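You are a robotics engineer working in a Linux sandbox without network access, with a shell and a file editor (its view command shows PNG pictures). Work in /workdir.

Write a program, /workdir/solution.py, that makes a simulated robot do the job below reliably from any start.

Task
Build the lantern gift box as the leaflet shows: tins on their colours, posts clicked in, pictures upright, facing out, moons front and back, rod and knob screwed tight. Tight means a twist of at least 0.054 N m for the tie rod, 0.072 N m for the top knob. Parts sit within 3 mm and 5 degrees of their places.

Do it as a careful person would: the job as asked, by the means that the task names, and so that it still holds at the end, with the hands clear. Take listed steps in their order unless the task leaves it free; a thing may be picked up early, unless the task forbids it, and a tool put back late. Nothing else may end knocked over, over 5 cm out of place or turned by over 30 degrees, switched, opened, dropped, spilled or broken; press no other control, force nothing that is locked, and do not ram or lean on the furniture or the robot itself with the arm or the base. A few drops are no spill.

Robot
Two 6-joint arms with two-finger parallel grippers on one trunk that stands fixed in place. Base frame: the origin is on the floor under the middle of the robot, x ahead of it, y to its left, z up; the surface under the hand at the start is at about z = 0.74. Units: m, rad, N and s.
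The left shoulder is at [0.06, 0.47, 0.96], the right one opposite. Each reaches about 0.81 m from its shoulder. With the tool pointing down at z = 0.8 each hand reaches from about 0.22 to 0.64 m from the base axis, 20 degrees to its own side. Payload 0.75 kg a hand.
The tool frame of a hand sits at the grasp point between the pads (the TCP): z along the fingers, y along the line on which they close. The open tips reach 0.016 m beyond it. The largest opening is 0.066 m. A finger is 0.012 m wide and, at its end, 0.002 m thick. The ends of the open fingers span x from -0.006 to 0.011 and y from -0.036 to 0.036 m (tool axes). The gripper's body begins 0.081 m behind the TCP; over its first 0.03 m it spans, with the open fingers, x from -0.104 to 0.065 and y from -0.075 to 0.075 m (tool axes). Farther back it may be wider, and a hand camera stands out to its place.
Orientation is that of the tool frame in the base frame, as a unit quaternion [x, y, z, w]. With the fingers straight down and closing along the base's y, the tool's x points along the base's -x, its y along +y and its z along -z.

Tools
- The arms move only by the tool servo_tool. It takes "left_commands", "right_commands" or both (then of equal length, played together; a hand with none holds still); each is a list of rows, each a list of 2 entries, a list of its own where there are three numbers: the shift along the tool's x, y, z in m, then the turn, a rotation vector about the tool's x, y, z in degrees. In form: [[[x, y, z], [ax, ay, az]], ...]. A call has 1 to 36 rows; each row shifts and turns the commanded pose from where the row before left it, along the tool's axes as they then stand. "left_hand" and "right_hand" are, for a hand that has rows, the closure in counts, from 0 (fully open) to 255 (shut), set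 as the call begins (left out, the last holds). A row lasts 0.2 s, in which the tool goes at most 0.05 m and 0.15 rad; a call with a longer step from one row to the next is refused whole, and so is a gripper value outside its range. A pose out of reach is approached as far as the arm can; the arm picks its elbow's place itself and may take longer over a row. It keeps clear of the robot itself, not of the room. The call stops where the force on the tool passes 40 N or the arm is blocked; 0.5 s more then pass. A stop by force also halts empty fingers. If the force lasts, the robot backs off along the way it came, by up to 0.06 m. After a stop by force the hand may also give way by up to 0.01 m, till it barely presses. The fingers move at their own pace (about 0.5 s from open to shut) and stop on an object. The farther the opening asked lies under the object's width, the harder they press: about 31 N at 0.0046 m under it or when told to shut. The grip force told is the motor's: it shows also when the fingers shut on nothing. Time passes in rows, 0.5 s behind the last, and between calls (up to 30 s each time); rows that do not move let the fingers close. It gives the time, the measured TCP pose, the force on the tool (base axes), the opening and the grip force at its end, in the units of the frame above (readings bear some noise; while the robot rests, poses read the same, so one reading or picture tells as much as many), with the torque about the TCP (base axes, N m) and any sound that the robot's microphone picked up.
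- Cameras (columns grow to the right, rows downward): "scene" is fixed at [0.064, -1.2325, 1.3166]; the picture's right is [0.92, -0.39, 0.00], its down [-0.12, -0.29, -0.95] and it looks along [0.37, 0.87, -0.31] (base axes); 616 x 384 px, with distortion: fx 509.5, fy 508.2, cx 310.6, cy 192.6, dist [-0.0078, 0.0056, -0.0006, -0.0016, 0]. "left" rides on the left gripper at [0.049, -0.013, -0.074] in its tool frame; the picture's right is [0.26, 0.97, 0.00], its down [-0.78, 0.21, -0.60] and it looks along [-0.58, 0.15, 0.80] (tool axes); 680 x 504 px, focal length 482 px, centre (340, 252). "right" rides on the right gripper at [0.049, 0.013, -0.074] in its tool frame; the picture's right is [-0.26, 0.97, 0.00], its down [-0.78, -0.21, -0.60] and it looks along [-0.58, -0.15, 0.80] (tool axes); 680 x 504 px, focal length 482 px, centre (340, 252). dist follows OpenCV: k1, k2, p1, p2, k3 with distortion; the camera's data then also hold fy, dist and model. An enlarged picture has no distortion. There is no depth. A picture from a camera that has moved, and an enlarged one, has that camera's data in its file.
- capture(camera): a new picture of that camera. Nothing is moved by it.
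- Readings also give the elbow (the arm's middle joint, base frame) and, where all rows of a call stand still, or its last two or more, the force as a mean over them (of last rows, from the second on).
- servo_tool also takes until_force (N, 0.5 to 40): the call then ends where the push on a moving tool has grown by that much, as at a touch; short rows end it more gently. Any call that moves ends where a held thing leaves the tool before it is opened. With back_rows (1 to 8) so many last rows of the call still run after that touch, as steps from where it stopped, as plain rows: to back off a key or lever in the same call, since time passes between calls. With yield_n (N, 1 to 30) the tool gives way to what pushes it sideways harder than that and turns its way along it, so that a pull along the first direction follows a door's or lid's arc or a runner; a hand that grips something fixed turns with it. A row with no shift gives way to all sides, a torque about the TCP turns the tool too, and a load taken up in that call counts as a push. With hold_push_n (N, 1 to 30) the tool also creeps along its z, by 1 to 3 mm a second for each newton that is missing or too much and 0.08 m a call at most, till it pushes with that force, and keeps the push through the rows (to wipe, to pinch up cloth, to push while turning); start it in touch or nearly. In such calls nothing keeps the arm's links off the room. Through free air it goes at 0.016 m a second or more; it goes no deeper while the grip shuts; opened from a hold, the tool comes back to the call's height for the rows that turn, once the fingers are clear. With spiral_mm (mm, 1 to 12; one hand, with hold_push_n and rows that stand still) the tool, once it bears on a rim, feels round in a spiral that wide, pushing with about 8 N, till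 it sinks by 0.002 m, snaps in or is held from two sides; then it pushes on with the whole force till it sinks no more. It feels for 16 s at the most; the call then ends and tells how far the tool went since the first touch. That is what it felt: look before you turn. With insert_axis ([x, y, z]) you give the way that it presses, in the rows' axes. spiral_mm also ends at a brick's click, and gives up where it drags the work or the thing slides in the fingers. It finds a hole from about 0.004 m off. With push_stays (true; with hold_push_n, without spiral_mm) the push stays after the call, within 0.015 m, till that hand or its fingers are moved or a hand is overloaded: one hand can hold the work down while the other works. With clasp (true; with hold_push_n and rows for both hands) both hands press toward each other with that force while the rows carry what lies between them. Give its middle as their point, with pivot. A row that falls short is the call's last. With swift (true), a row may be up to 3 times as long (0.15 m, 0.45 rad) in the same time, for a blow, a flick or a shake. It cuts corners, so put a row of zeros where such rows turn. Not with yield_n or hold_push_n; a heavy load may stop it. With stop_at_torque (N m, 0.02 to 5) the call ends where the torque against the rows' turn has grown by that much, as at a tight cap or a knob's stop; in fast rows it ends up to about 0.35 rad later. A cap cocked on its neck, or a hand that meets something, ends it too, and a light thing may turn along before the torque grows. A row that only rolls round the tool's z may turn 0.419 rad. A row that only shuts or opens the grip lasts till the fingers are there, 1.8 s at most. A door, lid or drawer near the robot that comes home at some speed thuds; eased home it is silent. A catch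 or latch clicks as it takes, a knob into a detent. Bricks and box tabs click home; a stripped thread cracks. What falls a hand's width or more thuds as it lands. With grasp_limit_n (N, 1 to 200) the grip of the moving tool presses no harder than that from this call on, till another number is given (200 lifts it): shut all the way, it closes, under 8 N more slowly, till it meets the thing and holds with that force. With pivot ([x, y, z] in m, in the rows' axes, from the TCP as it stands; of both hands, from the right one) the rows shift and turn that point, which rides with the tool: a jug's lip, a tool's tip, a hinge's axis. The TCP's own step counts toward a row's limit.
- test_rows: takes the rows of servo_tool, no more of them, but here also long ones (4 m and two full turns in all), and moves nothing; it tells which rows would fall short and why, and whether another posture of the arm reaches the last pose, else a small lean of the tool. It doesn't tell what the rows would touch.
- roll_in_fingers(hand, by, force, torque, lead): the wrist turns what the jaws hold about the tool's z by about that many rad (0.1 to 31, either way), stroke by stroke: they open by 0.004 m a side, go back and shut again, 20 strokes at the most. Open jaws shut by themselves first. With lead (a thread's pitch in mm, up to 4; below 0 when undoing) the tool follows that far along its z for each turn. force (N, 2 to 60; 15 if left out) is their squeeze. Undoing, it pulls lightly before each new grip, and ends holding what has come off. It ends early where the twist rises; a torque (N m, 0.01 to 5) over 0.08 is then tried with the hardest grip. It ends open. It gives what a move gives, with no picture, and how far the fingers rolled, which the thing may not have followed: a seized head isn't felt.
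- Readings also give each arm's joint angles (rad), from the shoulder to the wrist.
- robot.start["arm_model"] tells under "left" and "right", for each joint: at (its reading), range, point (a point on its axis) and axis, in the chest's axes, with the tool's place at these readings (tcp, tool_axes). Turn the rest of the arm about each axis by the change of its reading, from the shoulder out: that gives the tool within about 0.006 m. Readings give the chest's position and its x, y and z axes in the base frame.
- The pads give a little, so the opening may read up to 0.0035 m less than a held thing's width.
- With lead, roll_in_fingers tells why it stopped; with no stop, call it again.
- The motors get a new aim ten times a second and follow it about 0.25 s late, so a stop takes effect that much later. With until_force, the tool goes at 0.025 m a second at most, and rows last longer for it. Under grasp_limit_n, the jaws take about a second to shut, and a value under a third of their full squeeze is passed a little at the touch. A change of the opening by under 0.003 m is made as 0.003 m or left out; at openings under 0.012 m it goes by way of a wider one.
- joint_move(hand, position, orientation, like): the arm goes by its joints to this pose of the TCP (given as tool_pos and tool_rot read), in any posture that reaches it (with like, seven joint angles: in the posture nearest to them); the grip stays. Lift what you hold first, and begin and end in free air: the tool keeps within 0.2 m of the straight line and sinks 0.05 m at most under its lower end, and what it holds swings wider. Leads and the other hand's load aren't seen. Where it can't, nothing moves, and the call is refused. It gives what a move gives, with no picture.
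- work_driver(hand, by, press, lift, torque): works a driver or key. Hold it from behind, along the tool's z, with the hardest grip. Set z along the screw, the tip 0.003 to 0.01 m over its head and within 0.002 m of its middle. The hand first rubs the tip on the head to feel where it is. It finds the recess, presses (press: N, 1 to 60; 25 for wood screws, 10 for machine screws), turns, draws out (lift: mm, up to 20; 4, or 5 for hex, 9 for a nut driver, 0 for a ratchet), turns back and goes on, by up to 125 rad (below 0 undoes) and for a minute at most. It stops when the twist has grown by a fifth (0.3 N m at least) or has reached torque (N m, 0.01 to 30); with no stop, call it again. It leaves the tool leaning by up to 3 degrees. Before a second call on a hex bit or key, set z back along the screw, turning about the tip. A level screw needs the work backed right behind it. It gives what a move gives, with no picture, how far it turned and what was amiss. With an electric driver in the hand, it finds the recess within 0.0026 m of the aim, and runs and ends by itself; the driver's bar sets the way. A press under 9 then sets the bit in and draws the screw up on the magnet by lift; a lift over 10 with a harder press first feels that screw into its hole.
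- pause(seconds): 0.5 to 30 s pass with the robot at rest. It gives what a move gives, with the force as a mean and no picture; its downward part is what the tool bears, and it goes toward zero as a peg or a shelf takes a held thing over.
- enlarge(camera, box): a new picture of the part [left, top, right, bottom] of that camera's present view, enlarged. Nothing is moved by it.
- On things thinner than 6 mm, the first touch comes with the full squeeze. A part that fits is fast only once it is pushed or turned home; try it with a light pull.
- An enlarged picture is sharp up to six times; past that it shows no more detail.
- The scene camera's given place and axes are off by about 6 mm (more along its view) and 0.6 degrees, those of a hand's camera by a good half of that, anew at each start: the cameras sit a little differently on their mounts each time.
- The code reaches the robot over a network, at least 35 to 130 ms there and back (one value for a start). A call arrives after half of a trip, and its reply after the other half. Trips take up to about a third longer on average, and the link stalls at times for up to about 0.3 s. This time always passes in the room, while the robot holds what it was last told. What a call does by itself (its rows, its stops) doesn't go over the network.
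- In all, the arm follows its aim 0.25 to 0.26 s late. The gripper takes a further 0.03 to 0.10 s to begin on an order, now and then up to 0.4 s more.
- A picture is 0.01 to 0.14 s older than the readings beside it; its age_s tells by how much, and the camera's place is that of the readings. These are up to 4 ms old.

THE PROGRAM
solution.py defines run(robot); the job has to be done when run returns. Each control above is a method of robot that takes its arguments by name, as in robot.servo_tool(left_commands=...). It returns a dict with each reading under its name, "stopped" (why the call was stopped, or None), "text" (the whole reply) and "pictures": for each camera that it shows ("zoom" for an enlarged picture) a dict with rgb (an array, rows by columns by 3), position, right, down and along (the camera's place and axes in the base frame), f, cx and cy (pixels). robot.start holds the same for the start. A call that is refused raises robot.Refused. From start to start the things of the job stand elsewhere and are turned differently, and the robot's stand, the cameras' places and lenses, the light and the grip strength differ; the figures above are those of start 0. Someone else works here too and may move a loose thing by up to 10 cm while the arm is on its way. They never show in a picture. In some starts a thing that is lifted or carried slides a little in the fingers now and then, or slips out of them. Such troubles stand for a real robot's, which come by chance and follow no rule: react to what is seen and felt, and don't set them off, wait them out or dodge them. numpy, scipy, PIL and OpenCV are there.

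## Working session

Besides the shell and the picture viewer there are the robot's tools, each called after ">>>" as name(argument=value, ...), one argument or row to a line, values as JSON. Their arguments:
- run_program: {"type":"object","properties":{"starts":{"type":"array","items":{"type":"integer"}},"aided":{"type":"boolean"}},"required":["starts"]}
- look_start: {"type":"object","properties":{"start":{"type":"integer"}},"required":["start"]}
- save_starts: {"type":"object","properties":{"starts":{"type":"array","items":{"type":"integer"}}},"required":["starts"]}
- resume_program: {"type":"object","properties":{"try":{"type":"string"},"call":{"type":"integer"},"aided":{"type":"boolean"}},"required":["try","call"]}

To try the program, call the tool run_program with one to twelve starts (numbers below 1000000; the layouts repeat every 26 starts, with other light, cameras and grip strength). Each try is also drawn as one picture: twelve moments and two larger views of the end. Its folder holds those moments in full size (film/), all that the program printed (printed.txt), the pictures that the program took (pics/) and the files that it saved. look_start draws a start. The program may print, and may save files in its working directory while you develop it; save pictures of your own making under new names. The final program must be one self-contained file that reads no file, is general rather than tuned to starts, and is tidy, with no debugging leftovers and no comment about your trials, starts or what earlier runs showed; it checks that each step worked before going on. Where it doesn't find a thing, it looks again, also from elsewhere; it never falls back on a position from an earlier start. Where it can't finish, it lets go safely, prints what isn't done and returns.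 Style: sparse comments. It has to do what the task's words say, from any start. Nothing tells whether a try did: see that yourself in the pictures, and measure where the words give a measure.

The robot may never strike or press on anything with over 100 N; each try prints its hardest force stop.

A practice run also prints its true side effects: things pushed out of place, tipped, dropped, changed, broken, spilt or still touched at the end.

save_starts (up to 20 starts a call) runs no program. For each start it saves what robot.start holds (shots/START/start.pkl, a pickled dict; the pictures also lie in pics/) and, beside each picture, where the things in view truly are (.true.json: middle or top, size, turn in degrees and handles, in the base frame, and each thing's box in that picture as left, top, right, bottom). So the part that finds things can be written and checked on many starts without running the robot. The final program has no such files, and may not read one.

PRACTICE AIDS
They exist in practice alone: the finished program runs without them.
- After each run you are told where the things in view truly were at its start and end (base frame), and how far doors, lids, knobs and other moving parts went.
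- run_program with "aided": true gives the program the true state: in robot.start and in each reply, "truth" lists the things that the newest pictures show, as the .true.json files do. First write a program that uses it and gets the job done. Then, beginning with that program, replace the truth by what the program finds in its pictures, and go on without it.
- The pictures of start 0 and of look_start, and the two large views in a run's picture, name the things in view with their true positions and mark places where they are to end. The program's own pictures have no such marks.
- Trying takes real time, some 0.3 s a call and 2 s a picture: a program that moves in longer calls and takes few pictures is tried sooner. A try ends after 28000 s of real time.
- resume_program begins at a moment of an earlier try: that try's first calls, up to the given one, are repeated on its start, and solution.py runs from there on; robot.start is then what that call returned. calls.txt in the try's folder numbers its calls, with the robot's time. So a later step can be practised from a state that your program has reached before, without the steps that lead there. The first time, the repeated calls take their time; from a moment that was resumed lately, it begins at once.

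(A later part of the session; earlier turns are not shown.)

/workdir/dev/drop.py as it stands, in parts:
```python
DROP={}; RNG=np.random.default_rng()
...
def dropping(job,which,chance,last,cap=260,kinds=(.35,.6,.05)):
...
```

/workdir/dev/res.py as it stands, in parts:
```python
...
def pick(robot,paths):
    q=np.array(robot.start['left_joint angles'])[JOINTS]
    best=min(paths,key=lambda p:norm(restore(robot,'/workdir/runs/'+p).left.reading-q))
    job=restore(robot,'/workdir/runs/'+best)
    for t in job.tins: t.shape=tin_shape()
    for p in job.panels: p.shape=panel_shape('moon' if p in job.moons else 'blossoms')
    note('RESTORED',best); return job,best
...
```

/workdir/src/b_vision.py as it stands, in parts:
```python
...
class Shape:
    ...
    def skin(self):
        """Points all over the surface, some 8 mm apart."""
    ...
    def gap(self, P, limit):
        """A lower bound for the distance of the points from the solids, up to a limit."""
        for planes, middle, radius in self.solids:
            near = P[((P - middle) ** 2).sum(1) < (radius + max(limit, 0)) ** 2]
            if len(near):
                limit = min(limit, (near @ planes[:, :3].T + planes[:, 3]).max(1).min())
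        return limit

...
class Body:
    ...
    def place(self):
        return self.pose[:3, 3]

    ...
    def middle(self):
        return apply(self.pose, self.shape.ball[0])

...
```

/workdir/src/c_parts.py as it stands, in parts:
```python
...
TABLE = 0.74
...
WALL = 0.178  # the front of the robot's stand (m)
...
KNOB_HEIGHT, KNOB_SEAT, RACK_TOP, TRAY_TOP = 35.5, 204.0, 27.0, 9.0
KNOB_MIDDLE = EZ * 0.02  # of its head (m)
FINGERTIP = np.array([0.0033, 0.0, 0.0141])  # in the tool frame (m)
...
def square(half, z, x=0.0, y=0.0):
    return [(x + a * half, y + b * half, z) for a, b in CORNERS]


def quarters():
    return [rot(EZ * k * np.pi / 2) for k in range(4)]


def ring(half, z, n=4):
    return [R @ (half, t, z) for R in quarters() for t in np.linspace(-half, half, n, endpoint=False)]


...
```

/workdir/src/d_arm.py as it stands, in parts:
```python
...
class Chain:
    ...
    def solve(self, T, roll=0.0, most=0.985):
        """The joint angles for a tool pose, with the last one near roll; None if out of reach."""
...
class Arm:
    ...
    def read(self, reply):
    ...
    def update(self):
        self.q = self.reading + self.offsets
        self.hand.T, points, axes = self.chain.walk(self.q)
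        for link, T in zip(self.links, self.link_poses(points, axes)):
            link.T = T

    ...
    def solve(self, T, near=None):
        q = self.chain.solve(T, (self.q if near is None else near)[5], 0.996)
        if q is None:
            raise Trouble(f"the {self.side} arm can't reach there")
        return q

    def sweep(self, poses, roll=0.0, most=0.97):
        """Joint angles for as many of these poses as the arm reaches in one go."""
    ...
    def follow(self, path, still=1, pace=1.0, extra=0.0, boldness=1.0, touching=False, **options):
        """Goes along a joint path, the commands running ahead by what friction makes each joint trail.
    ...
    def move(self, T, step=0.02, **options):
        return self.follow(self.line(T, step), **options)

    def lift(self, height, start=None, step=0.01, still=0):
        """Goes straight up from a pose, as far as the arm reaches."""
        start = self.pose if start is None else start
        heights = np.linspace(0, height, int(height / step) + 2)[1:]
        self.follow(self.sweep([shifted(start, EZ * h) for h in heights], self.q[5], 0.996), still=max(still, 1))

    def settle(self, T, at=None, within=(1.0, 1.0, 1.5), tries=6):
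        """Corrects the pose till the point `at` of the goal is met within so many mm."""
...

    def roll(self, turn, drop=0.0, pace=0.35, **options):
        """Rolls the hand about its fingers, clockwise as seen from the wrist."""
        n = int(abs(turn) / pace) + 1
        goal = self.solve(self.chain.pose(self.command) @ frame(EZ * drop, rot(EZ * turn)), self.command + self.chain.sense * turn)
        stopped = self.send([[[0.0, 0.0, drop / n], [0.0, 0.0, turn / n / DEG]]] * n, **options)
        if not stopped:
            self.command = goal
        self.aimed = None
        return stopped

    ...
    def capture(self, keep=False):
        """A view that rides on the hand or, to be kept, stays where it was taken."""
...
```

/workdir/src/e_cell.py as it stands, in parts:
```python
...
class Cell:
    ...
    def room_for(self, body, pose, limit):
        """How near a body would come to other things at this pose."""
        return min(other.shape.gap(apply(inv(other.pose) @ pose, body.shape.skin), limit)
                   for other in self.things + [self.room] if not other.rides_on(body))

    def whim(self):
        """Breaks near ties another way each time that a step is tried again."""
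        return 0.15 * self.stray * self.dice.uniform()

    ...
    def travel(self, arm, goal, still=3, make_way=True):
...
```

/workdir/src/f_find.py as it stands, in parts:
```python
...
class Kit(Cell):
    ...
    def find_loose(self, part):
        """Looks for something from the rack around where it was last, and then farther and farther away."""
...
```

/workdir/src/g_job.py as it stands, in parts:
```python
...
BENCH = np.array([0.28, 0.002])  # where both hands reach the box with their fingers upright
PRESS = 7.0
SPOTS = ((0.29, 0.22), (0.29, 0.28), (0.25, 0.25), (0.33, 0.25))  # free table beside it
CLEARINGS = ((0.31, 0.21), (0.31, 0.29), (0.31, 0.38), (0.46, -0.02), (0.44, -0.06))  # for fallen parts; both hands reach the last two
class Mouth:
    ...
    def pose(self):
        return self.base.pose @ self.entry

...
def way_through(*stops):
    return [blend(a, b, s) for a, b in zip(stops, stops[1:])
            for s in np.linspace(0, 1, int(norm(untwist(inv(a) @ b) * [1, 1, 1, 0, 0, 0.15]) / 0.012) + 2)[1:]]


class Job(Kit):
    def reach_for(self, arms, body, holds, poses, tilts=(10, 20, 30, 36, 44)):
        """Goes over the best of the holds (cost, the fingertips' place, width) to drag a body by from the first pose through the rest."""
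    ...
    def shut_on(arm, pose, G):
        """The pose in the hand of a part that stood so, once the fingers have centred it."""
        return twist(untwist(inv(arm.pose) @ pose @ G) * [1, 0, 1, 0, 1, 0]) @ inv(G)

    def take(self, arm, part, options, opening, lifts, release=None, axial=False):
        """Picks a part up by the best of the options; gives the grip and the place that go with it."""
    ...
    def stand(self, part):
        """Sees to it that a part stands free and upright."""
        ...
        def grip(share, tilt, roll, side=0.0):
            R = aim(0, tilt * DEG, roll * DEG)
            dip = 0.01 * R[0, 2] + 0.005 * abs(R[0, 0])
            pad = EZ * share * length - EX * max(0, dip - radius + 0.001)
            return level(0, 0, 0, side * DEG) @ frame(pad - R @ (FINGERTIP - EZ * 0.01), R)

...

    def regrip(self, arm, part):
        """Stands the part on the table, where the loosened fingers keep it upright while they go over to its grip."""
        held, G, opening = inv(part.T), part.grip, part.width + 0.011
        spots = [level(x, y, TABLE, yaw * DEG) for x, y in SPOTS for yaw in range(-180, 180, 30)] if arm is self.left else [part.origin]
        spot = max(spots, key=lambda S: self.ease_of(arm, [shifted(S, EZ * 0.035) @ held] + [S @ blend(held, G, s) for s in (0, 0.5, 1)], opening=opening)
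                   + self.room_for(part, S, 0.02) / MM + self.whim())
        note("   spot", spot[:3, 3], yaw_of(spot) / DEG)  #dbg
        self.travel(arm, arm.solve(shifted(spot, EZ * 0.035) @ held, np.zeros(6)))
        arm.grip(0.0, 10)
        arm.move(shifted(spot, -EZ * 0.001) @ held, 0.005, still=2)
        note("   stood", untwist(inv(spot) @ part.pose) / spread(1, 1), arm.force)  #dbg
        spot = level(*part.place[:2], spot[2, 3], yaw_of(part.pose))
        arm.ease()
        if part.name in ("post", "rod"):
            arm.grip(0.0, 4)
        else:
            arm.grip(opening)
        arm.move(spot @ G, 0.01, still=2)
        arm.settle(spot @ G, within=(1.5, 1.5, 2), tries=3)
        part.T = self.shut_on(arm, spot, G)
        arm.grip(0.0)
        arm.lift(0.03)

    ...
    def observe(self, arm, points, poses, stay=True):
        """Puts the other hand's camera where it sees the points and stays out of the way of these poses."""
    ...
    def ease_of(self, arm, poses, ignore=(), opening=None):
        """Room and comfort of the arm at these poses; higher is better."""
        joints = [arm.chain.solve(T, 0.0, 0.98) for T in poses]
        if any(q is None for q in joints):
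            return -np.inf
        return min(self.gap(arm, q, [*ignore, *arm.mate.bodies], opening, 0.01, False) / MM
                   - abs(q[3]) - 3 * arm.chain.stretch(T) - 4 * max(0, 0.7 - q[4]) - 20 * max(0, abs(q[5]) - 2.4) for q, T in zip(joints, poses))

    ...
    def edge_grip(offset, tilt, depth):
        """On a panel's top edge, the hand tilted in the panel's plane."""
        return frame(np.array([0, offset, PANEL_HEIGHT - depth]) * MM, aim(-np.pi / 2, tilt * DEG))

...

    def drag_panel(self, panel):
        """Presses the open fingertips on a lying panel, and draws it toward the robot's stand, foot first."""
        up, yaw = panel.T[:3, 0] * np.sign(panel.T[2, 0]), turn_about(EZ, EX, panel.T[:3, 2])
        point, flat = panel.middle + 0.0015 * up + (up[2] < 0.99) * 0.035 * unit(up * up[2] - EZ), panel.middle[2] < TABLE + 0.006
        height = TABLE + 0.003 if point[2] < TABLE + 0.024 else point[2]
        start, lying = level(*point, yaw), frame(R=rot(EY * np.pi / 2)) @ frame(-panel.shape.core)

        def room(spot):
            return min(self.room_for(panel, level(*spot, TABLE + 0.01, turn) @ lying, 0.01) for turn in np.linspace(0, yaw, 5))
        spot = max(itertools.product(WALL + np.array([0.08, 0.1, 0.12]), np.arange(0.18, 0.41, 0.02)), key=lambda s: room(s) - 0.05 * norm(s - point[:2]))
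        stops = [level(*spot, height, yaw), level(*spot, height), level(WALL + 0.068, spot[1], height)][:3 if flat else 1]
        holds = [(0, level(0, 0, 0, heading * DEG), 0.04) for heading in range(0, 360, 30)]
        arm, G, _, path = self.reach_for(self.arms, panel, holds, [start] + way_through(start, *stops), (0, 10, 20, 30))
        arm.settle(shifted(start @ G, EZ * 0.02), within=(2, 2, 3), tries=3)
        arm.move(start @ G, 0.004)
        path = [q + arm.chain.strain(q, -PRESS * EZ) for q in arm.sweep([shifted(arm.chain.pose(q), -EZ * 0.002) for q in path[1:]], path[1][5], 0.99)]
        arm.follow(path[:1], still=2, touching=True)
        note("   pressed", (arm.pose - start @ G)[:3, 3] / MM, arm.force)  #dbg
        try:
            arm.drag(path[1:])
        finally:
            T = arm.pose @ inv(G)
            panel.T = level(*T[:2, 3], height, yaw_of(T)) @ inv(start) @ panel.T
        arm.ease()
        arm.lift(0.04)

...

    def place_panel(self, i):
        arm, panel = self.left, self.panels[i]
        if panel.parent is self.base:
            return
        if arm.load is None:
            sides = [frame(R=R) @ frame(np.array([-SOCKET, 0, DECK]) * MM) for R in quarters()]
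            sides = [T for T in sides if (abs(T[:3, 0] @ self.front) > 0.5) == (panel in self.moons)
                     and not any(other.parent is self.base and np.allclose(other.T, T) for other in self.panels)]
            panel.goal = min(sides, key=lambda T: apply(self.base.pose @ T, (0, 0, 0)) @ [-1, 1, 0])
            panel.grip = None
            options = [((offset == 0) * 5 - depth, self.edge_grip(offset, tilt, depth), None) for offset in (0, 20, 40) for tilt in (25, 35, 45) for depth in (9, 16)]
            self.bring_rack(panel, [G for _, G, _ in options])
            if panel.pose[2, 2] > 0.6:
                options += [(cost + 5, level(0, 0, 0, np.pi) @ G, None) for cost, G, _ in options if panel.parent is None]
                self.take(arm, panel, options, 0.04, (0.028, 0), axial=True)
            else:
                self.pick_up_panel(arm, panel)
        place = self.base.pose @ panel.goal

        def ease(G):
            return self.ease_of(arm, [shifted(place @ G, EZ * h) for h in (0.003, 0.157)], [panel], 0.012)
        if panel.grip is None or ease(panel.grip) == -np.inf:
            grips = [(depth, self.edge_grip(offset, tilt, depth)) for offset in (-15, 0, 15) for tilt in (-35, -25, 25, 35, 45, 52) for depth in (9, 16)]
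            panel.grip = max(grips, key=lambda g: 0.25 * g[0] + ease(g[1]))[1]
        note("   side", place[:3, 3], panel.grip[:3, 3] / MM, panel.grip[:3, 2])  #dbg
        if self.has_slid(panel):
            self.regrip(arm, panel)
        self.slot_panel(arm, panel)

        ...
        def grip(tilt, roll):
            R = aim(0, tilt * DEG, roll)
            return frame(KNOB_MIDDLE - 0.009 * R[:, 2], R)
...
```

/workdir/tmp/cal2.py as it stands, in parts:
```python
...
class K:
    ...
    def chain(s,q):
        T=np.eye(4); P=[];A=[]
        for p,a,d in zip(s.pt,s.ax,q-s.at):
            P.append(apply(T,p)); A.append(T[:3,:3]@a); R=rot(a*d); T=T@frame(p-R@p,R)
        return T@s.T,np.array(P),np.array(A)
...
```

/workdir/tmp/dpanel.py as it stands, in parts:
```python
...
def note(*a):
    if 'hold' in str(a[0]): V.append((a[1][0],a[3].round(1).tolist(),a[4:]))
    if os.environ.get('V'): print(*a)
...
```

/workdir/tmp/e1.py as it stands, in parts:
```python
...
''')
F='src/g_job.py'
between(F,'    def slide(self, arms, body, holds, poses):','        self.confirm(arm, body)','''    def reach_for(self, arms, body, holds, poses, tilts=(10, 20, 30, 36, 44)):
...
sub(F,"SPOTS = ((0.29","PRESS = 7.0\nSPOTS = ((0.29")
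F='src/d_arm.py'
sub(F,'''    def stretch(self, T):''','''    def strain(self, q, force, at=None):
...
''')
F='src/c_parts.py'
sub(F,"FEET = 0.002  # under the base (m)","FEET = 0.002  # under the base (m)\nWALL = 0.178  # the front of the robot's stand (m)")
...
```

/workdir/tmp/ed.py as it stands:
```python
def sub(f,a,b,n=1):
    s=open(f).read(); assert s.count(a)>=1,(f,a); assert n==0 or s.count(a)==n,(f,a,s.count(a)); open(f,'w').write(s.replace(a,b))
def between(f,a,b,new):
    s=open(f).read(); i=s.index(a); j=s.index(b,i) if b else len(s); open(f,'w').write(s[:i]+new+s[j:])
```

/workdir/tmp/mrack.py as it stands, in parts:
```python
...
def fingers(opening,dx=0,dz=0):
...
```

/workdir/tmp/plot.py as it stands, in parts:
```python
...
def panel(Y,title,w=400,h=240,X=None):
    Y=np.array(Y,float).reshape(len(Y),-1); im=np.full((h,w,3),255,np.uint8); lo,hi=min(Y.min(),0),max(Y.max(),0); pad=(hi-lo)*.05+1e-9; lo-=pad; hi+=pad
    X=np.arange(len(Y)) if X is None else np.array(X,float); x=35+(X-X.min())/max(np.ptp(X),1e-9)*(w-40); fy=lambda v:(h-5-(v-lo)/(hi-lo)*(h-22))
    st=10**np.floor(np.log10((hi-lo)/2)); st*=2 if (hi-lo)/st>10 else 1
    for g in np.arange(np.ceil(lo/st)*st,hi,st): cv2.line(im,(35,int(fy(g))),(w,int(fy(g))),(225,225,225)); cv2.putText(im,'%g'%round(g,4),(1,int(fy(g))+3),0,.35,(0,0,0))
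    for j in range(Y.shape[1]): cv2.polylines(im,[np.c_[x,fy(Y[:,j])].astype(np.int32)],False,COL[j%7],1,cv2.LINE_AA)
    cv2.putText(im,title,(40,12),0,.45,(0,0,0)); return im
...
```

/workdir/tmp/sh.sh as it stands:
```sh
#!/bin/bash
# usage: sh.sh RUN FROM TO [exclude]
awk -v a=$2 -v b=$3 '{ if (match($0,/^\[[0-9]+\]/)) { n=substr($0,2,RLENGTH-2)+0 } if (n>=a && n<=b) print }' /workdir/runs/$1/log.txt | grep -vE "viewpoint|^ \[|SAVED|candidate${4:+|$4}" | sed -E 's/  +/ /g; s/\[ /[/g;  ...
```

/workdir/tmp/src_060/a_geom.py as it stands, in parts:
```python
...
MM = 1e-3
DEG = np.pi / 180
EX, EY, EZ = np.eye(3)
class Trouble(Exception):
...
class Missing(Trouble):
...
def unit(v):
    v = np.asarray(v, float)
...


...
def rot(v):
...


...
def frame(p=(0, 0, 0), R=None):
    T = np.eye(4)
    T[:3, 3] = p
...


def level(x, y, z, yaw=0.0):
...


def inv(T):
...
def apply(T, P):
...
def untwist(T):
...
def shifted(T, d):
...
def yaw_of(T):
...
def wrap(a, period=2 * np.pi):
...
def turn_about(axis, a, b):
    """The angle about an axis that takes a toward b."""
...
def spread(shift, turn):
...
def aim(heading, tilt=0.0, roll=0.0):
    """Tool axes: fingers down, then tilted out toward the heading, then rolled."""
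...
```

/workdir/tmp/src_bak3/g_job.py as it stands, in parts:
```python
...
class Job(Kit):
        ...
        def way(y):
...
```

```bash
cd /workdir && cat src/a_geom.py | sed -n 1,131p; cat tmp/dpanel.py; cat dev/dry.py; cat tmp/ed.py
```

```text
"""Builds the lantern gift box with two soft arms, guided by edge models fitted to the hand cameras' pictures."""
import functools
import itertools

import cv2
import numpy as np
from scipy.spatial import ConvexHull
from scipy.spatial.transform import Rotation

MM = 1e-3
DEG = np.pi / 180
EX, EY, EZ = np.eye(3)


class Trouble(Exception):
    pass


class NoView(Trouble):
    pass


class NoGrip(Trouble):
    pass


class Missing(Trouble):
    def __init__(self, body, what="isn't where it was"):
        super().__init__(f"the {body.name} {what}")
        self.body = body


# ---------------------------------------------------------------- geometry

def unit(v):
    v = np.asarray(v, float)
    return v / np.maximum(np.linalg.norm(v, axis=-1, keepdims=True), 1e-12)


def norm(v):
    return float(np.linalg.norm(v))


def rot(v):
    return cv2.Rodrigues(np.asarray(v, float))[0]


def rotvec(R):
    return Rotation.from_matrix(R[:3, :3]).as_rotvec()


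def frame(p=(0, 0, 0), R=None):
    T = np.eye(4)
    T[:3, 3] = p
    if R is not None:
        T[:3, :3] = R
    return T


def level(x, y, z, yaw=0.0):
    return frame((x, y, z), rot(EZ * yaw))


def inv(T):
    return frame(-T[:3, :3].T @ T[:3, 3], T[:3, :3].T)


def apply(T, P):
    return np.asarray(P, float) @ T[:3, :3].T + T[:3, 3]


def twist(x):
    return frame(x[:3], rot(x[3:]))


def untwist(T):
    return np.r_[T[:3, 3], rotvec(T)]


def rigid(T):
    return twist(untwist(T))


def shifted(T, d):
    return frame(T[:3, 3] + d, T[:3, :3])


def yaw_of(T):
    return float(np.arctan2(T[1, 0] - T[0, 1], T[0, 0] + T[1, 1]))


def wrap(a, period=2 * np.pi):
    return (a + period / 2) % period - period / 2


def angle(a, b):
    return float(np.arccos(np.clip(unit(a) @ unit(b), -1, 1)))


def swing(a, b):
    """The least rotation that takes direction a to b."""
    return rot(unit(np.cross(a, b)) * angle(a, b))


def turn_about(axis, a, b):
    """The angle about an axis that takes a toward b."""
    return float(np.arctan2(axis @ np.cross(a, b), a @ b - (axis @ a) * (axis @ b)))


def belly_down(T):
    """Rolls a pose about its z till its x points as far down as it can."""
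    return T @ frame(R=rot(EZ * turn_about(T[:3, 2], T[:3, 0], -EZ)))


def adjoint(T):
    """Carries twists given in the frame T over to the frame that T is given in."""
    R = T[:3, :3]
    return np.block([[R, np.cross(T[:3, 3], R.T).T], [np.zeros((3, 3)), R]])


def spread(shift, turn):
    return np.r_[np.broadcast_to(shift, 3) * MM, np.broadcast_to(turn, 3) * DEG]


def aim(heading, tilt=0.0, roll=0.0):
    """Tool axes: fingers down, then tilted out toward the heading, then rolled."""
    return rot(EZ * heading) @ rot(-EY * tilt) @ np.diag([-1.0, 1.0, -1.0]) @ rot(EZ * roll)


def blend(A, B, s):
    return frame(A[:3, 3] + s * (B[:3, 3] - A[:3, 3]), A[:3, :3] @ rot(s * rotvec(A[:3, :3].T @ B[:3, :3])))
import sys
ARGS=sys.argv[1:]; sys.argv=sys.argv[:1]
src=open('/workdir/dev/dry.py').read().split("if __name__")[0]; exec(src)
n=int(ARGS[0]); r=Mock(n); job=Lantern(r); V=[]
def note(*a):
    if 'hold' in str(a[0]): V.append((a[1][0],a[3].round(1).tolist(),a[4:]))
    if os.environ.get('V'): print(*a)
for name,s in job.steps()[:4]: s()
for p,g in zip(job.tins+job.posts+[job.rod],list(job.wells)+list(np.array(square(SOCKET,16))*MM)+[EZ*.03]): p.parent,p.T=job.base,frame(g)
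rng=np.random.default_rng(n); r.width=.002
def fl(s,part):
    if part.middle[2]>TABLE+.006 and s.clearance(part)>.004: part.T=shifted(part.T,EZ*(TABLE+.0015-part.middle[2]))
    V.append((part.middle.round(2).tolist(),round(turn_about(EZ,EX,part.T[:3,2])/DEG)))
Kit.find_loose=fl
for k in range(int(ARGS[1])):
    part=job.panels[1]
    while True:
        x,y=rng.uniform(.2,.58),rng.uniform(-.15,.45); yaw=rng.uniform(-180,180)
        z=TABLE+(.027 if job.rack.shape.distances(apply(inv(job.rack.T),[[x,y,.75]]))[0]<0 else 0)
        T=level(x,y,z+.0015,yaw*DEG)@frame(R=rot(EY*np.pi/2)@rot(EZ*np.pi*rng.integers(2)))@frame(-part.shape.core)
        part.parent,part.T=None,T
        if job.room_for(part,T,.01)>-.0005: break
    V.clear(); t=time.time()
    try: job.pick_up_panel(job.left,part); res='ok %s'%part.pose[:3,2].round(2)
    except Trouble as e: res=str(e)
    print(round(x,2),round(y,2),round(z,3),round(yaw),res,round(time.time()-t),V,flush=True)
    for a in job.arms: a.load=None
    part.parent,part.T=job.rack,part.slot
    for a in job.arms: job.back_off(a); job.rest(a)
# kinematic dry run: python dev/dry.py LAYOUT...
import sys,os,glob,json,pickle,time,traceback
os.environ['OMP_NUM_THREADS']=os.environ['OPENBLAS_NUM_THREADS']='1'
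os.makedirs('/workdir/tmp/dry%d'%os.getpid(),exist_ok=True); os.chdir('/workdir/tmp/dry%d'%os.getpid())
exec(compile(open(os.environ.get('SOL','/workdir/solution.py')).read(),'/workdir/solution.py','exec'))
class Mock:
    class Refused(Exception): pass
    def __init__(s,n):
        s.start=pickle.load(open(f'/workdir/shots/{n}/start.pkl','rb')); s.n=n
        s.chain={k:Chain(s.start,k) for k in('left','right')}
        s.q={k:np.array(s.start[k+'_joint angles'])[JOINTS] for k in s.chain}
        s.open={k:.066 for k in s.chain}; s.time=0; s.width=0.02
        T={}
        for f in glob.glob(f'/workdir/shots/{n}/pics/*.true.json'):
            d=json.load(open(f)); d=d if isinstance(d,list) else d.get('things',d)
            for t in d: T[(t['name'],tuple(t['centre']))]=t
        s.start['truth']=list(T.values())
    def servo_tool(s,**a):
        for k in s.chain:
            if k+'_commands' in a:
                T=s.chain[k].pose(s.q[k])
                for d,r in a[k+'_commands']:
                    T=T@frame(d,rot(np.array(r)*DEG)); c=s.chain[k]
                    lim=c.limits; c.limits=lim+[-.2,.2]; q=c.solve(T,s.q[k][5],1.0); c.limits=lim
                    if q is not None: s.q[k]=q
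                s.time+=.2*len(a[k+'_commands'])+.5
            if k+'_hand' in a: s.open[k]=(1-a[k+'_hand']/255)*.066 or s.width
        r={'stopped':None,'text':'heard: snap'}
        for k,c in s.chain.items():
            T=c.pose(s.q[k]); q7=np.zeros(7); q7[JOINTS]=s.q[k]
            r.update({k+'_tool_pos':T[:3,3],k+'_tool_rot':Rotation.from_matrix(T[:3,:3]).as_quat(),k+'_joint angles':q7,k+'_wrist_force':np.zeros(3),k+'_torque':np.zeros(3),k+'_opening':s.open[k]})
        return r
FRICTION*=1e-3
Chain.strain=lambda s,q,f,at=None:np.linalg.solve(s.jacobian(q,s.pose(q)[:3,3] if at is None else at),np.r_[f*[1e-4,1e-4,5e-4],0,0,0])
save=snap=lambda *a:None
Arm.capture=lambda s,keep=False:None
Kit.confirm=Kit.seated=lambda s,*a,**k:True
Cell.watch=Cell.measure_mount=lambda s,*a,**k:1.0
Cell.sight=lambda s,*a,**k:True
Calibration.solve=lambda s:None
_grasp=Job.grasp
def grasp(s,arm,part,*a,**k):
    arm.robot.width=part.width-.0005
    return _grasp(s,arm,part,*a,**k)
Job.grasp=grasp
_slide=Job.slide
def slide(s,arms,body,*a):
    arms[0].robot.width=.017 if body is s.base else .025
    return _slide(s,arms,body,*a)
Job.slide=slide
def screw(s,arm,part,*a):
    arm.grip(part.width+.02)
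    arm.roll(-2.7-arm.wound); arm.roll(2.7-arm.wound)
    arm.lift(part.shape.skin[:, 2].max() + 0.025 - part.grip[2, 3])
Job.screw=screw
def layout(job,robot):
    g=lambda n:truths(robot,n)
    b=g('lantern base')[0]; job.base.T=level(*b['centre'][:2],.742,b['yaw']*DEG)
    posts=np.array([t['centre'] for t in g('corner post')]+[g('tie rod')[0]['centre']]); yaw=(g('tie rod')[0]['yaw']+90)*DEG
    c=np.array(g('tie rod')[0]['centre'])-rot(EZ*yaw)@(0,.104,0)
    job.rack.T=level(c[0],c[1],.74,yaw)
    for r in job.roofs:
        b=g(r.name)[0]; r.T=level(*b['centre'][:2],.749,b['yaw']*DEG)
    job.things=[job.base,job.rack,job.rod]+job.tins+job.posts+job.panels+job.roofs
    job.tins=job.tins[::-1]; job.moons=[job.panels[1],job.panels[3]]
    w=np.array(square(WELL,DECK-WELL_DEPTH))*MM; job.wells=w[[3,2,1,0]]; job.front=unit((job.wells[0]+job.wells[1])*[1,1,0])
    rng=np.random.default_rng(robot.n)
    job.knob.T=frame((job.roofs[0].place[0]-.14,job.roofs[0].place[1]-.11,.749))
def discover(job,arm,body,yaws,region,hidden=()):
    job.rest(arm.mate); m=middle_of(region,.05)
    job.look(arm,m,arm.heading(m)+np.array([0,15,-15,35,-35]),(.42,.37,.3),(0,10,20),[*hidden,*job.family(body)])
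    if job.done<2: layout(job,job.left.robot)
Kit.discover=discover
def survey(job):
    layout(job,job.left.robot); job.rest(job.right)
Kit.survey_rack=survey
Kit.orient_base=lambda s:None
Kit.find_roofs=lambda s,r:next(s.tray_views())
Kit.find_knob=lambda s:s.things.append(s.knob)
if __name__=='__main__':
  for n in map(int,sys.argv[1:]):
    r=Mock(n); t=time.time(); job=Lantern(r); N=[]
    def note(*a):
        if a[0]=='RETRY' or (os.environ.get('V') and any(k in str(a[0]) for k in os.environ['V'].split(','))): print('  ',job.done,*a,flush=True)
    try: job.build(); print(n,'done',job.done,round(r.time),round(time.time()-t),flush=True)
    except Exception as e:
        print(n,'FAIL',job.done,repr(e),[f'{f.name}:{f.lineno}' for f in traceback.extract_tb(e.__traceback__)][-5:],flush=True)
def sub(f,a,b,n=1):
    s=open(f).read(); assert s.count(a)>=1,(f,a); assert n==0 or s.count(a)==n,(f,a,s.count(a)); open(f,'w').write(s.replace(a,b))
def between(f,a,b,new):
    s=open(f).read(); i=s.index(a); j=s.index(b,i) if b else len(s); open(f,'w').write(s[:i]+new+s[j:])
```

```bash
cd /workdir && cat > tmp/e62.py <<'EOF'
exec(open('tmp/ed.py').read())
G='src/g_job.py'
sub(G,'PRESS = 7.0\n','')
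between(G,'    def drag_panel(self, panel):','    def place_panel(self, i):','''    def wipe(self, panel, holds, *stops):
        """Draws the open fingertips through these poses, lightly pressed down."""
        arm, G, _, path = self.reach_for(self.arms, panel, holds, [stops[0]] + way_through(*stops), (0, 10, 20, 30))
        arm.wipe(path[1:])
        arm.lift(0.04)

    def way_to_wall(self, panel, x, y):
        """How a flat panel is pushed from there till it lies square against the robot's stand, and the room on that way."""
        yaw = wrap(turn_about(EZ, EX, panel.T[:3, 2]), np.pi / 2)
        start, corner = level(x, y, TABLE + 0.002, yaw), np.array([-1, np.sign(yaw), 0]) * PANEL_HALF
        touch = start @ frame(EX * (WALL - apply(start, corner)[0]) / np.cos(yaw))
        stops = [start, touch, level(WALL + PANEL_HALF, apply(touch, corner)[1] - corner[1], TABLE + 0.002)]
        with_fingers = np.array(ring(PANEL_HALF / MM, 8, 8) + square(36, 8, 50)) * MM
        return stops, min(b.shape.gap(apply(inv(b.pose) @ T, with_fingers), 0.02) for b in self.things if b is not panel for T in way_through(*stops))

    def drag_panel(self, panel):
        """Presses the fingertips on a fallen panel and draws it to free table near the robot's stand."""
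        up, flat = panel.T[:3, 0] * np.sign(panel.T[2, 0]), panel.middle[2] < TABLE + 0.006
        point = panel.middle + 0.0015 * up + (up[2] < 0.9) * 0.035 * unit(up * up[2] - EZ)
        x = WALL + 0.02 + PANEL_HALF * np.abs(unit(panel.T[:2, 2])).sum()
        y = max(np.arange(0.18, 0.41, 0.02), key=lambda y: self.way_to_wall(panel, x, y)[1] - 0.05 * abs(y - point[1]) + self.whim() * MM)
        shift = np.r_[(x, y) - panel.middle[:2], 0]
        if min(self.base.shape.gap(apply(inv(self.base.T) @ shifted(panel.T, s * shift), panel.shape.skin), 0.01) for s in np.linspace(0, 1, 9)) < -0.01:
            raise Trouble("a fallen panel is hemmed in")
        self.wipe(panel, [(0, level(0, 0, 0, heading * DEG), 0.02) for heading in range(0, 360, 30)], frame(point), frame(point + shift))
        panel.T = shifted(panel.T, shift)

    def push_panel(self, panel, stops):
        holds = [(0, level(PANEL_HALF + 0.014, 0, 0, heading), 0.04) for heading in (0, np.pi)]
        self.wipe(panel, holds, stops[0], stops[1] @ frame(-EX * 0.008), shifted(stops[2], -EX * 0.018), shifted(stops[2], EX * 0.005))
        panel.T = stops[2] @ inv(stops[0]) @ panel.T

    def tip_up(self, arm, panel):
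        """Tips a panel up about the edge that bears on the robot's stand, till the opposite one is between the fingers."""
        hinge, opening, slope = np.array([WALL, panel.middle[1], TABLE]), 0.03, 75 * DEG
        length = np.ptp(apply(panel.T, panel.shape.skin)[:, 0].clip(WALL))
        length = 2 * PANEL_HALF + 0.0035 * np.sign(abs(panel.T[0, 2]) - 0.7)

        def tool(R, rise, radius):
            """With the outer fingertip so far from the hinge."""
            return frame(hinge + radius * rot(-EY * rise)[:, 0] - R @ (FINGERTIP + EY * np.sign(R[0, 1]) * opening / 2), R)
        R = max((rot(EY * (np.pi / 2 - slope)) @ aim(heading) for heading in (-np.pi / 2, np.pi / 2)),
                key=lambda R: self.ease_of(arm, [shifted(tool(R, 0, 0.14), EZ * 0.02), tool(R, slope - 0.13, 0.116)], [panel], opening)
                - 3 * R[0, 1] * panel.T[2, 0])
        radii = np.linspace(panel.middle[0] + length / 2 + 0.012 - WALL, length - 0.012, 6)
        arm.grip(opening)
        self.travel(arm, arm.solve(shifted(tool(R, 0, radii[0]), EZ * 0.04), np.zeros(6)))
        arm.wipe(arm.sweep([shifted(tool(R, 0, radius), EZ * 0.004) for radius in radii], arm.q[5], 0.996))
        poses = [tool(R, rise, length - 0.006 - 0.007 * rise) for rise in np.linspace(0.02, slope - 0.13, 24)]
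        path = arm.sweep(poses, arm.q[5], 0.996)
        note("      tip0", (apply(arm.pose, FINGERTIP + EY * np.sign(R[0, 1]) * opening / 2) - hinge) / MM, arm.force)  #dbg
        for n in range(0, len(path), 4):  #dbg
            arm.follow(path[n:n + 4], touching=True, still=1)  #dbg
            note("      tip", (apply(arm.pose, FINGERTIP + EY * np.sign(R[0, 1]) * opening / 2) - hinge) / MM, (arm.pose - poses[n + 3])[:3, 3] / MM, arm.force)  #dbg
            arm.mate.capture()  #dbg
        arm.grip(0.0)
        note("   gripped", arm.opening / MM)  #dbg
        if arm.opening < 0.4 * panel.width:
            raise Missing(panel, "isn't between the fingers")
        flat = frame(EX * length / 2, np.rint(panel.T[:3, :3])) @ frame(-panel.shape.core)
        panel.origin = frame(hinge + 0.0015 * EX, rot(-EY * slope)) @ flat
        G = inv(panel.origin) @ tool(R, slope, length - 0.014) @ frame(EY * np.sign(R[0, 1]) * opening / 2)
        panel.parent, panel.T, arm.load = arm.hand, self.shut_on(arm, panel.origin, G), panel
        arm.move(shifted(arm.pose, (0.015, 0, 0.02)), 0.005)

    def pick_up_panel(self, arm, panel):
        for attempt in range(6):
            stops, room = self.way_to_wall(panel, *panel.middle[:2])
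            if room < 0.004 or panel.middle[2] > TABLE + 0.006:
                self.drag_panel(panel)
            elif panel.middle[0] > WALL + 0.08 or abs(yaw_of(stops[0])) > 6 * DEG:
                self.push_panel(panel, stops)
            else:
                self.observe(arm, apply(panel.T, panel.shape.skin[::10]), [frame(panel.middle + EZ * 0.05, aim(np.pi / 2))])  #dbg
                return self.tip_up(arm, panel)
            self.find_loose(panel)
        raise Trouble("a fallen panel can't be picked up")

    def right_panel(self, arm, panel, side):
        """Stands a held panel on one edge after the other, the fingers going from corner to corner, till its foot is down."""
        core, wrist = frame(panel.shape.core), turn_about(EX, EZ, -panel.T[2, :3])
        for k in range(int(abs(wrist) / (np.pi / 2) + 0.38), 0, -1):
            up = np.sign(wrist) * k * np.pi / 2
            panel.grip = core @ frame(R=rot(EX * up * (1 - 0.5 / k))) @ side @ frame(EZ * 0.064, aim(-np.pi / 2))
            self.regrip(arm, panel, frame(EZ * (PANEL_HALF + 0.0018 * (-1) ** k), rot(-EX * up)) @ inv(core))
            panel.grip = None

''')
sub(G,"        length = np.ptp(apply(panel.T, panel.shape.skin)[:, 0].clip(WALL))\n","")
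between(G,'            if panel.pose[2, 2] > 0.6:','        place = self.base.pose @ panel.goal','''            if panel.parent is None:
                core = frame(panel.shape.core)
                turns = [core @ frame(R=rot(EX * k * np.pi / 2) @ R) @ inv(core) for k in range(4) for R in quarters()[::2]]
                options = [(cost + 5 * (A[0, 0] < 0), A @ G, None) for A in turns if (panel.T @ A)[2, 2] > 0.6 for cost, G, _ in options]
            try:
                self.take(arm, panel, options, 0.04, (0.028, 0), axial=True)
            except NoGrip:
                if panel.parent is self.rack:
                    raise
                self.pick_up_panel(arm, panel)
        side = level(0, 0, 0, np.pi * (panel.T[1, 0] < 0))
        self.right_panel(arm, panel, side)
''')
sub(G,"grips = [(depth, self.edge_grip(offset, tilt, depth)) for offset in (-15, 0, 15) for tilt in (-35, -25, 25, 35, 45, 52) for depth in (9, 16)]",
 "grips = [(depth, side @ self.edge_grip(offset, tilt, depth))\n                     for offset in (-15, 0, 15) for tilt in (-35, -25, 25, 35, 45, 52) for depth in (9, 16)]")
sub(G,'''    def regrip(self, arm, part):
''','''    def regrip(self, arm, part, stance=np.eye(4)):
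''')
sub(G,"held, G, opening = inv(part.T), part.grip, part.width + 0.011","held, G, opening = stance @ inv(part.T), stance @ part.grip, part.width + 0.011")
sub(G,"+ self.room_for(part, S, 0.02) / MM + self.whim())","+ self.room_for(part, S @ stance, 0.02) / MM + self.whim())")
sub(G,'''        note("   stood", untwist(inv(spot) @ part.pose) / spread(1, 1), arm.force)  #dbg
        spot = level(*part.place[:2], spot[2, 3], yaw_of(part.pose))
''','''        stood = part.pose @ inv(stance)
        note("   stood", untwist(inv(spot) @ stood) / spread(1, 1), arm.force)  #dbg
        spot = level(*stood[:2, 3], spot[2, 3], yaw_of(stood))
''')
sub(G,"        part.T = self.shut_on(arm, spot, G)\n","        part.T = self.shut_on(arm, spot, G) @ stance\n")
sub('src/c_parts.py',"KNOB_MIDDLE = ","PANEL_HALF = 0.0622  # mean of half its width and half its height (m)\nKNOB_MIDDLE = ")
sub('src/d_arm.py',"    def roll(self, turn,",'''    def wipe(self, path):
        """Feels down for what lies under the path's start, and follows the path pressing on that lightly."""
        self.settle(shifted(self.chain.pose(path[0]), EZ * 0.01), within=(2, 2, 3), tries=3)
        before = self.q  #dbg
        self.follow([], still=8, hold_push_n=PRESS)
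        note("   touched", (self.pose - self.chain.pose(path[0]))[:3, 3] / MM, self.force)  #dbg
        self.follow([q + self.q - path[0] for q in path[1:]], still=2, pace=0.15, hold_push_n=PRESS)
        note("   wiped", (self.pose - self.chain.pose(path[-1]))[:3, 3] / MM, self.force)  #dbg

    def roll(self, turn,''')
sub('src/d_arm.py',"STILL = ","PRESS = 2  # of the fingertips when they wipe (N)\nSTILL = ")
EOF
python tmp/e62.py && cat > dev/e17.py <<'EOF'
@guarded
def run(robot):
    job,p=pick(robot,['056_start121/step16.pkl'])
    DROP.update(kind='way',share=.9)
    dropping(job,[],0,17,200)
EOF
python build.py dev/aided.py dev/full.py && sed -i "s/try: job.pick_up_panel(job.left,part); res='ok %s'%part.pose\[:3,2\].round(2)/for p in job.panels: p.grip=None\n    r.width=.002\n    try: job.place_panel(1); res='ok %s'%(part.grip[:3,1:3].T.round(1).tolist())/" tmp/dpanel.py && sed -i 's/^    for a in job.arms: a.load=None/    job.base.T=B0\n    for a in job.arms: a.load=None/; s/^rng=np/B0=job.base.T\nrng=np/' tmp/dpanel.py && sed -i 's/^    part.parent,part.T=job.rack,part.slot/    part.parent,part.T=job.rack,part.slot; job.rack_home=None/' tmp/dpanel.py && timeout 550 python tmp/dpanel.py 3 14
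```

```text
0.46 0.03 0.74 -179 ok [[1.0, 0.0, 0.0], [-0.0, 0.6, -0.8]] 4 [('l', [0.1, -0.2, -1.0], (23, 23)), ([0.26, 0.18, 0.74], -179), ('l', [0.0, 0.0, -1.0], (7, 7)), ([0.24, 0.18, 0.74], -180)]
0.42 0.13 0.767 98 ok [[1.0, 0.0, 0.0], [-0.0, 0.6, -0.8]] 3 [('l', [0.0, 0.0, -1.0], (15, 15)), ([0.27, 0.2, 0.74], 98), ('l', [0.0, 0.0, -1.0], (9, 9)), ([0.24, 0.19, 0.74], 90)]
0.44 0.03 0.74 87 ok [[-1.0, 0.0, 0.0], [0.0, 0.4, -0.9]] 4 [('l', [0.1, -0.2, -1.0], (21, 21)), ([0.26, 0.18, 0.74], 87), ('l', [0.0, 0.0, -1.0], (8, 8)), ([0.24, 0.18, 0.74], 90)]
0.28 0.35 0.74 57 ok [[1.0, 0.0, 0.0], [-0.0, 0.6, -0.8]] 3 [('l', [0.0, 0.0, -1.0], (15, 15)), ([0.24, 0.4, 0.74], 90)]
0.46 0.34 0.767 -26 ok [[1.0, 0.0, 0.0], [-0.0, 0.6, -0.8]] 4 [('l', [0.0, 0.0, -1.0], (16, 16)), ([0.28, 0.34, 0.74], -26), ('l', [0.0, 0.0, -1.0], (13, 13)), ([0.24, 0.38, 0.74], 0)]
0.53 -0.09 0.74 126 ok [[1.0, 0.0, 0.0], [-0.0, 0.6, -0.8]] 6 [('r', [0.2, 0.4, -0.9], (22, 36)), ([0.28, 0.24, 0.74], 126), ('l', [0.0, 0.0, -1.0], (16, 16)), ([0.24, 0.18, 0.74], 90)]
0.31 0.37 0.74 -81 ok [[1.0, 0.0, 0.0], [-0.0, 0.6, -0.8]] 5 [('l', [0.0, 0.0, -1.0], (12, 12)), ([0.24, 0.35, 0.74], -90)]
0.27 0.3 0.74 91 ok [[1.0, 0.0, 0.0], [-0.0, 0.6, -0.8]] 4 [('l', [0.0, 0.0, -1.0], (7, 7)), ([0.24, 0.3, 0.74], 90)]
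0.47 -0.12 0.74 65 ok [[1.0, 0.0, 0.0], [-0.0, 0.6, -0.8]] 14 [('r', [0.2, 0.3, -0.9], (22, 32)), ([0.28, 0.2, 0.74], 65), ('l', [0.0, 0.0, -1.0], (13, 13)), ([0.24, 0.24, 0.74], 90)]
0.34 0.4 0.74 -39 the right hand finds no place to look from 1 [('l', [0.0, 0.0, -1.0], (6, 6)), ([0.29, 0.4, 0.74], -39), ('l', [0.0, 0.0, -1.0], (16, 16)), ([0.24, 0.47, 0.74], 0)]
0.51 0.34 0.767 -89 ok [[1.0, 0.0, 0.0], [-0.0, 0.6, -0.8]] 7 [('l', [0.0, 0.0, -1.0], (22, 22)), ([0.26, 0.34, 0.74], -89), ('l', [0.0, 0.0, -1.0], (8, 8)), ([0.24, 0.34, 0.74], -90)]
0.32 0.22 0.74 30 ok [[1.0, 0.0, 0.0], [-0.0, 0.6, -0.8]] 4 [('l', [0.0, 0.0, -1.0], (5, 5)), ([0.28, 0.22, 0.74], 30), ('l', [0.0, 0.0, -1.0], (14, 14)), ([0.24, 0.17, 0.74], 0)]
0.55 -0.0 0.74 -127 the panel is out of reach 0 []
0.56 -0.07 0.74 -31 ok [[1.0, 0.0, 0.0], [-0.0, 0.6, -0.8]] 3 [('r', [0.2, 0.4, -0.9], (25, 34)), ([0.28, 0.2, 0.74], -31), ('l', [0.0, 0.0, -1.0], (14, 14)), ([0.24, 0.25, 0.74], 0)]
```

```bash
cd /workdir && cat > tmp/e63.py <<'EOF'
exec(open('tmp/ed.py').read())
G='src/g_job.py'
sub(G,'''        """Draws the open fingertips through these poses, lightly pressed down."""''','''        """Draws the open fingertips through these poses, lightly pressed down; gives the pose that they got to."""''')
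sub(G,'''        arm.wipe(path[1:])
        arm.lift(0.04)
''','''        arm.wipe(path[1:])
        arm.lift(0.04)
        return arm.chain.pose(path[-1]) @ inv(G)
''')
between(G,"        if min(self.base.shape.gap(apply(inv(self.base.T) @ shifted(panel.T, s * shift)","    def push_panel",'''        swept = np.vstack([apply(panel.T, panel.shape.skin) + s * shift + 0.015 * EZ for s in np.linspace(0.2, 1, 9)])
        if self.base.shape.gap(apply(inv(self.base.T), swept), 0.01) < -0.008:
            raise Trouble("a fallen panel is hemmed in")
        holds = [(0, level(0, 0, 0, heading * DEG), 0.02) for heading in range(0, 360, 30)]
        panel.T = self.wipe(panel, holds, frame(point), frame(point + shift)) @ frame(-point) @ panel.T

''')
sub(G,"up, flat = panel.T[:3, 0] * np.sign(panel.T[2, 0]), panel.middle[2] < TABLE + 0.006","up = panel.T[:3, 0] * np.sign(panel.T[2, 0])")
sub(G,"        y = max(np.arange(0.18, 0.41, 0.02),","        y = max(np.arange(0.18, 0.35, 0.02),")
EOF
python tmp/e63.py && python build.py dev/aided.py dev/res.py dev/drop.py dev/e17.py && echo ok
```

```text
ok
```

>>> resume_program(
  try="056_start121",
  call=577,
  aided=true,
)

```text
start 121: the program ran to its end; ended at 1640 s after 208 calls; force stops 1, the hardest at 58 N; side effects: none; picture: runs/062_start121/film.png
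truly, at the start (base frame, m): lantern base middle [0.527, -0.011, 0.76], turned -103.0 degrees; tea tin middle [0.446, 0.222, 0.799], turned -92.0 degrees; tea tin middle [0.451, 0.358, 0.799], turned -92.0 degrees; tea tin middle [0.443, 0.154, 0.799], turned -92.0 degrees; tea tin middle [0.448, 0.29, 0.799], turned -92.0 degrees; moon panel middle [0.605, 0.318, 0.815], turned -92.0 degrees; blossom panel middle [0.599, 0.182, 0.815], turned -92.0 degrees; moon panel middle [0.667, 0.315, 0.815], turned -92.0 degrees; blossom panel middle [0.662, 0.179, 0.815], turned -92.0 degrees; large roof middle [0.64, -0.245, 0.775], turned -90.0 degrees; small roof middle [0.424, -0.194, 0.766], turned 87.0 degrees; corner post middle [0.524, 0.305, 0.825], turned -92.0 degrees; corner post middle [0.522, 0.253, 0.825], turned -92.0 degrees; corner post middle [0.52, 0.201, 0.825], turned -92.0 degrees; corner post middle [0.518, 0.149, 0.825], turned -92.0 degrees; tie rod middle [0.526, 0.357, 0.852], turned -92.0 degrees
truly, at the end (base frame, m): tea tin middle [0.251, 0.029, 0.8], turned -91.0 degrees; moon panel middle [0.345, -0.004, 0.836], turned 89.0 degrees; blossom panel middle [0.278, -0.068, 0.836], turned -1.0 degrees; moon panel middle [0.213, -0.001, 0.836], turned -91.0 degrees; blossom panel middle [0.222, 0.277, 0.741], turned 0.0 degrees; large roof middle [0.64, -0.245, 0.775], turned -90.0 degrees; small roof middle [0.424, -0.194, 0.766], turned 87.0 degrees; corner post middle [0.212, -0.066, 0.83], turned 89.0 degrees; corner post middle [0.215, 0.066, 0.83], turned -92.0 degrees; corner post middle [0.347, 0.063, 0.83], turned -91.0 degrees; top knob middle [0.458, -0.385, 0.754], turned 9.0 degrees; lantern parts stand middle [0.538, 0.241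, 0.753], turned -78.0 degrees
panel 4 capped
```

```bash
cd /workdir && W=230 bash tmp/sh.sh 062_start121 604 800 "study|blobs|sight" | head -70
```

```text
[604] gripped 1.79 [-0.15 0.05 -0.14 -0.01 -0.02 0.4 ]
[605] side [0.28 0.06 0.77] [0. -15. 112.] [-0. 0.42 -0.91]
[605] spot [0.29 0.22 0.74] 90.0
[606] DROP panel way [0.3 0.21 0.84]
[607] left servo_tool heard: thud
[608] RETRY the panel was dropped on purpose ['place_panel:2521', 'regrip:2130', 'travel:1284', 'follow:2837']
[619] TRUTH (True, None) blossom panel [0.31, 0.27, 0.75] -11.0 err [0.53 0.79 0.08] axis [0.18 0.98 0.08] None
[619] hold left [2.86 -1.65 14.1 ] [0. 0. -1.] 5 5
[622] settle 1 [0.45 -0.45 1.29] [-0.17 -0.11 -0.15]
[623] touched [0.71 -0.55 4.72] [0.82 -1. 2.65]
[624] wiped [-0.53 -0.77 -6.71] [3.8 -2.66 -3.3 ]
[629] TRUTH (True, None) blossom panel [0.30, 0.27, 0.74] -9.0 err [0.92 -0.52 -0.25] axis [0.16 0.99 0. ] None
[629] hold left [2.86 -1.65 14.1 ] [0. 0. -1.] 5 5
[633] settle 2 [-1.23 0.13 0.5 ] [0.16 -0.3 -0.34]
[634] touched [0.49 -1.59 9.47] [1.69 -1.96 0.11]
[635] wiped [5.61 -3.56 1.66] [7.24 -2.34 6.28]
[640] TRUTH (True, None) blossom panel [0.28, 0.27, 0.74] -9.0 err [1.44 -1.4 -1.11] axis [0.15 0.99 0.01] None
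[640] hold left [74.48 0. 14.38] [0.34 0. -0.94] 11 11
[644] left servo_tool STOP stopped in row 2 (left hand): the force on the tool passed its limit at 58 N (the readings are from after the stop); the commanded pose is now the measured one 
[644] RETRY the left arm met something ['place_panel:2508', 'pick_up_panel:2471', 'push_panel:2430', 'wipe:2402', 'wipe:1059', 'settle:1042']
[647] hold left [74.48 0. 14.38] [0.34 0. -0.94] 11 11
[650] settle 1 [1.83 -0.11 0.87] [-0.14 0.01 0.41]
[651] touched [0.48 0.73 3.94] [-0.16 0.68 2.74]
[652] wiped [5.06 -0.45 1.22] [-6.06 -3.05 7.15]
[657] TRUTH (True, None) blossom panel [0.25, 0.27, 0.74] -2.0 err [0.2 -1.07 -0.07] axis [0.04 1. 0.01] None
[661] settle 1 [1.21 -1.31 -0.21] [0.05 0.38 -0.15]
[662] touched [0.23 -1.21 3.41] [1.33 -0.23 2.5 ]
[663] wiped [0.36 -0.91 -0.62] [6.44 -1.45 -0.01]
[663] tip0 [109.27 -1.05 3.36] [6.44 -1.45 -0.01]
[664] tip [105.99 1.52 16.14] [-5.87 1.35 -3.15] [4.6 -1.5 -4.3]
[666] tip [98.27 2.63 36.39] [-6.11 2.47 -4.42] [3.4 -2.1 -3.8]
[668] tip [87.35 2.67 56.4 ] [-5.57 2.55 -3.76] [4.5 -2.4 -4.5]
[670] tip [71.59 2.51 73.01] [-6.44 2.4 -3.6 ] [3.8 -2.8 -2.8]
[672] tip [53.75 2.6 85.42] [-6.58 2.48 -4.13] [4.5 -2.7 -2.5]
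[674] tip [34.59 4.27 94.54] [-6.06 4.15 -4.01] [4.9 -3.2 -2.9]
[676] gripped 0.0
[676] RETRY the panel isn't between the fingers ['place_panel:2508', 'pick_up_panel:2474', 'tip_up:2458']
[688] TRUTH (False, array([0.24, 0.27])) blossom panel [0.22, 0.27, 0.74] 0.0 err [28.2 -1.07 -0.07] axis [0.04 1. 0.01] None
[692] TRUTH (False, array([0.24, 0.27])) blossom panel [0.22, 0.27, 0.74] 0.0 err [28.2 -1.07 -0.07] axis [0.04 1. 0.01] None
[696] TRUTH (True, None) blossom panel [0.22, 0.27, 0.74] 0.0 err [4.79 -2.86 43.16] axis [0.01 -1. -0.06] None
[696] hold left [2.86 -1.65 14.1 ] [0. 0. -1.] 5 5
[699] settle 1 [0.69 -0.54 1.26] [-0.16 0.1 -0.17]
[700] touched [0.48 -0.23 5.3 ] [0.97 -0.72 2.69]
[701] wiped [-5.02 3.56 -8.09] [-3.95 2.04 2.37]
[706] TRUTH (True, None) blossom panel [0.22, 0.27, 0.74] 0.0 err [6.81 7.56 44.5 ] axis [-0.07 -0.99 0.1 ] None
[706] hold left [2.86 -1.65 14.1 ] [0. 0. -1.] 4 4
[710] settle 2 [0.21 -1.27 0.55] [-0.16 -0.31 -0.49]
[711] touched [1.75 -2.72 8.78] [1.96 -1.47 0.25]
[712] wiped [-2.49 0.26 -1.26] [-4.2 2.25 1.75]
[717] TRUTH (False, array([0.23, 0.3 ])) blossom panel [0.22, 0.27, 0.74] 0.0 err [40.64 4.05 46.5 ] axis [-0.07 -0.99 0.1 ] None
[721] TRUTH (True, None) blossom panel [0.22, 0.27, 0.74] 0.0 err [15.03 -0.37 -1.82] axis [-0. -1. -0.01] None
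[725] settle 1 [0.18 -1.34 -1.43] [-0.07 -0.07 0.02]
[726] touched [-1.09 -1.45 2.52] [1.22 -0.24 2.46]
[727] wiped [1.08 -2.2 -0.84] [7.67 -1.17 1.42]
[727] tip0 [110.06 -2.14 3.29] [7.67 -1.17 1.42]
[728] tip [102.7 1.6 15.77] [-8.97 1.57 -3.36] [4.8 -2.8 -5.3]
[730] tip [95.18 3.37 37.56] [-9.07 3.29 -3.11] [4.3 -1.5 -4.5]
[732] tip [83.99 3.04 56.75] [-8.83 3. -3.31] [3.9 -2.5 -4.1]
[734] tip [68.89 3.16 72.66] [-9.02 3.13 -3.85] [5.1 -2.1 -3.3]
[736] tip [51.35 3.59 84.61] [-8.85 3.54 -4.83] [5.2 -3.5 -2. ]
[738] tip [32.09 4.27 93.44] [-8.44 4.25 -5. ] [4.8 -2.9 -2.4]
[740] gripped 0.0
[740] RETRY the panel isn't between the fingers ['place_panel:2508', 'pick_up_panel:2474', 'tip_up:2458']
[752] TRUTH (False, array([0.24, 0.27])) blossom panel [0.22, 0.27, 0.74] 0.0 err [17.03 -1.37 -1.82] axis [-0. -1. -0.01] None
[756] TRUTH (False, array([0.24, 0.27])) blossom panel [0.22, 0.27, 0.74] 0.0 err [17.03 -1.37 -1.82] axis [-0. -1. -0.01] None
[760] TRUTH (True, None) blossom panel [0.22, 0.27, 0.74] 0.0 err [12.07 1.66 50.37] axis [-0.72 -0.01 0.69] None
[760] hold left [2.86 -1.65 14.1 ] [0. 0. -1.] 4 4
[763] settle 1 [0.5 -1.42 0.49] [0.02 0.03 -0.29]
[764] touched [0.88 -0.97 4.23] [0.18 -1.09 2.84]
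[765] wiped [-3.58 3.51 -7.82] [-4.05 2.21 2.15]
```

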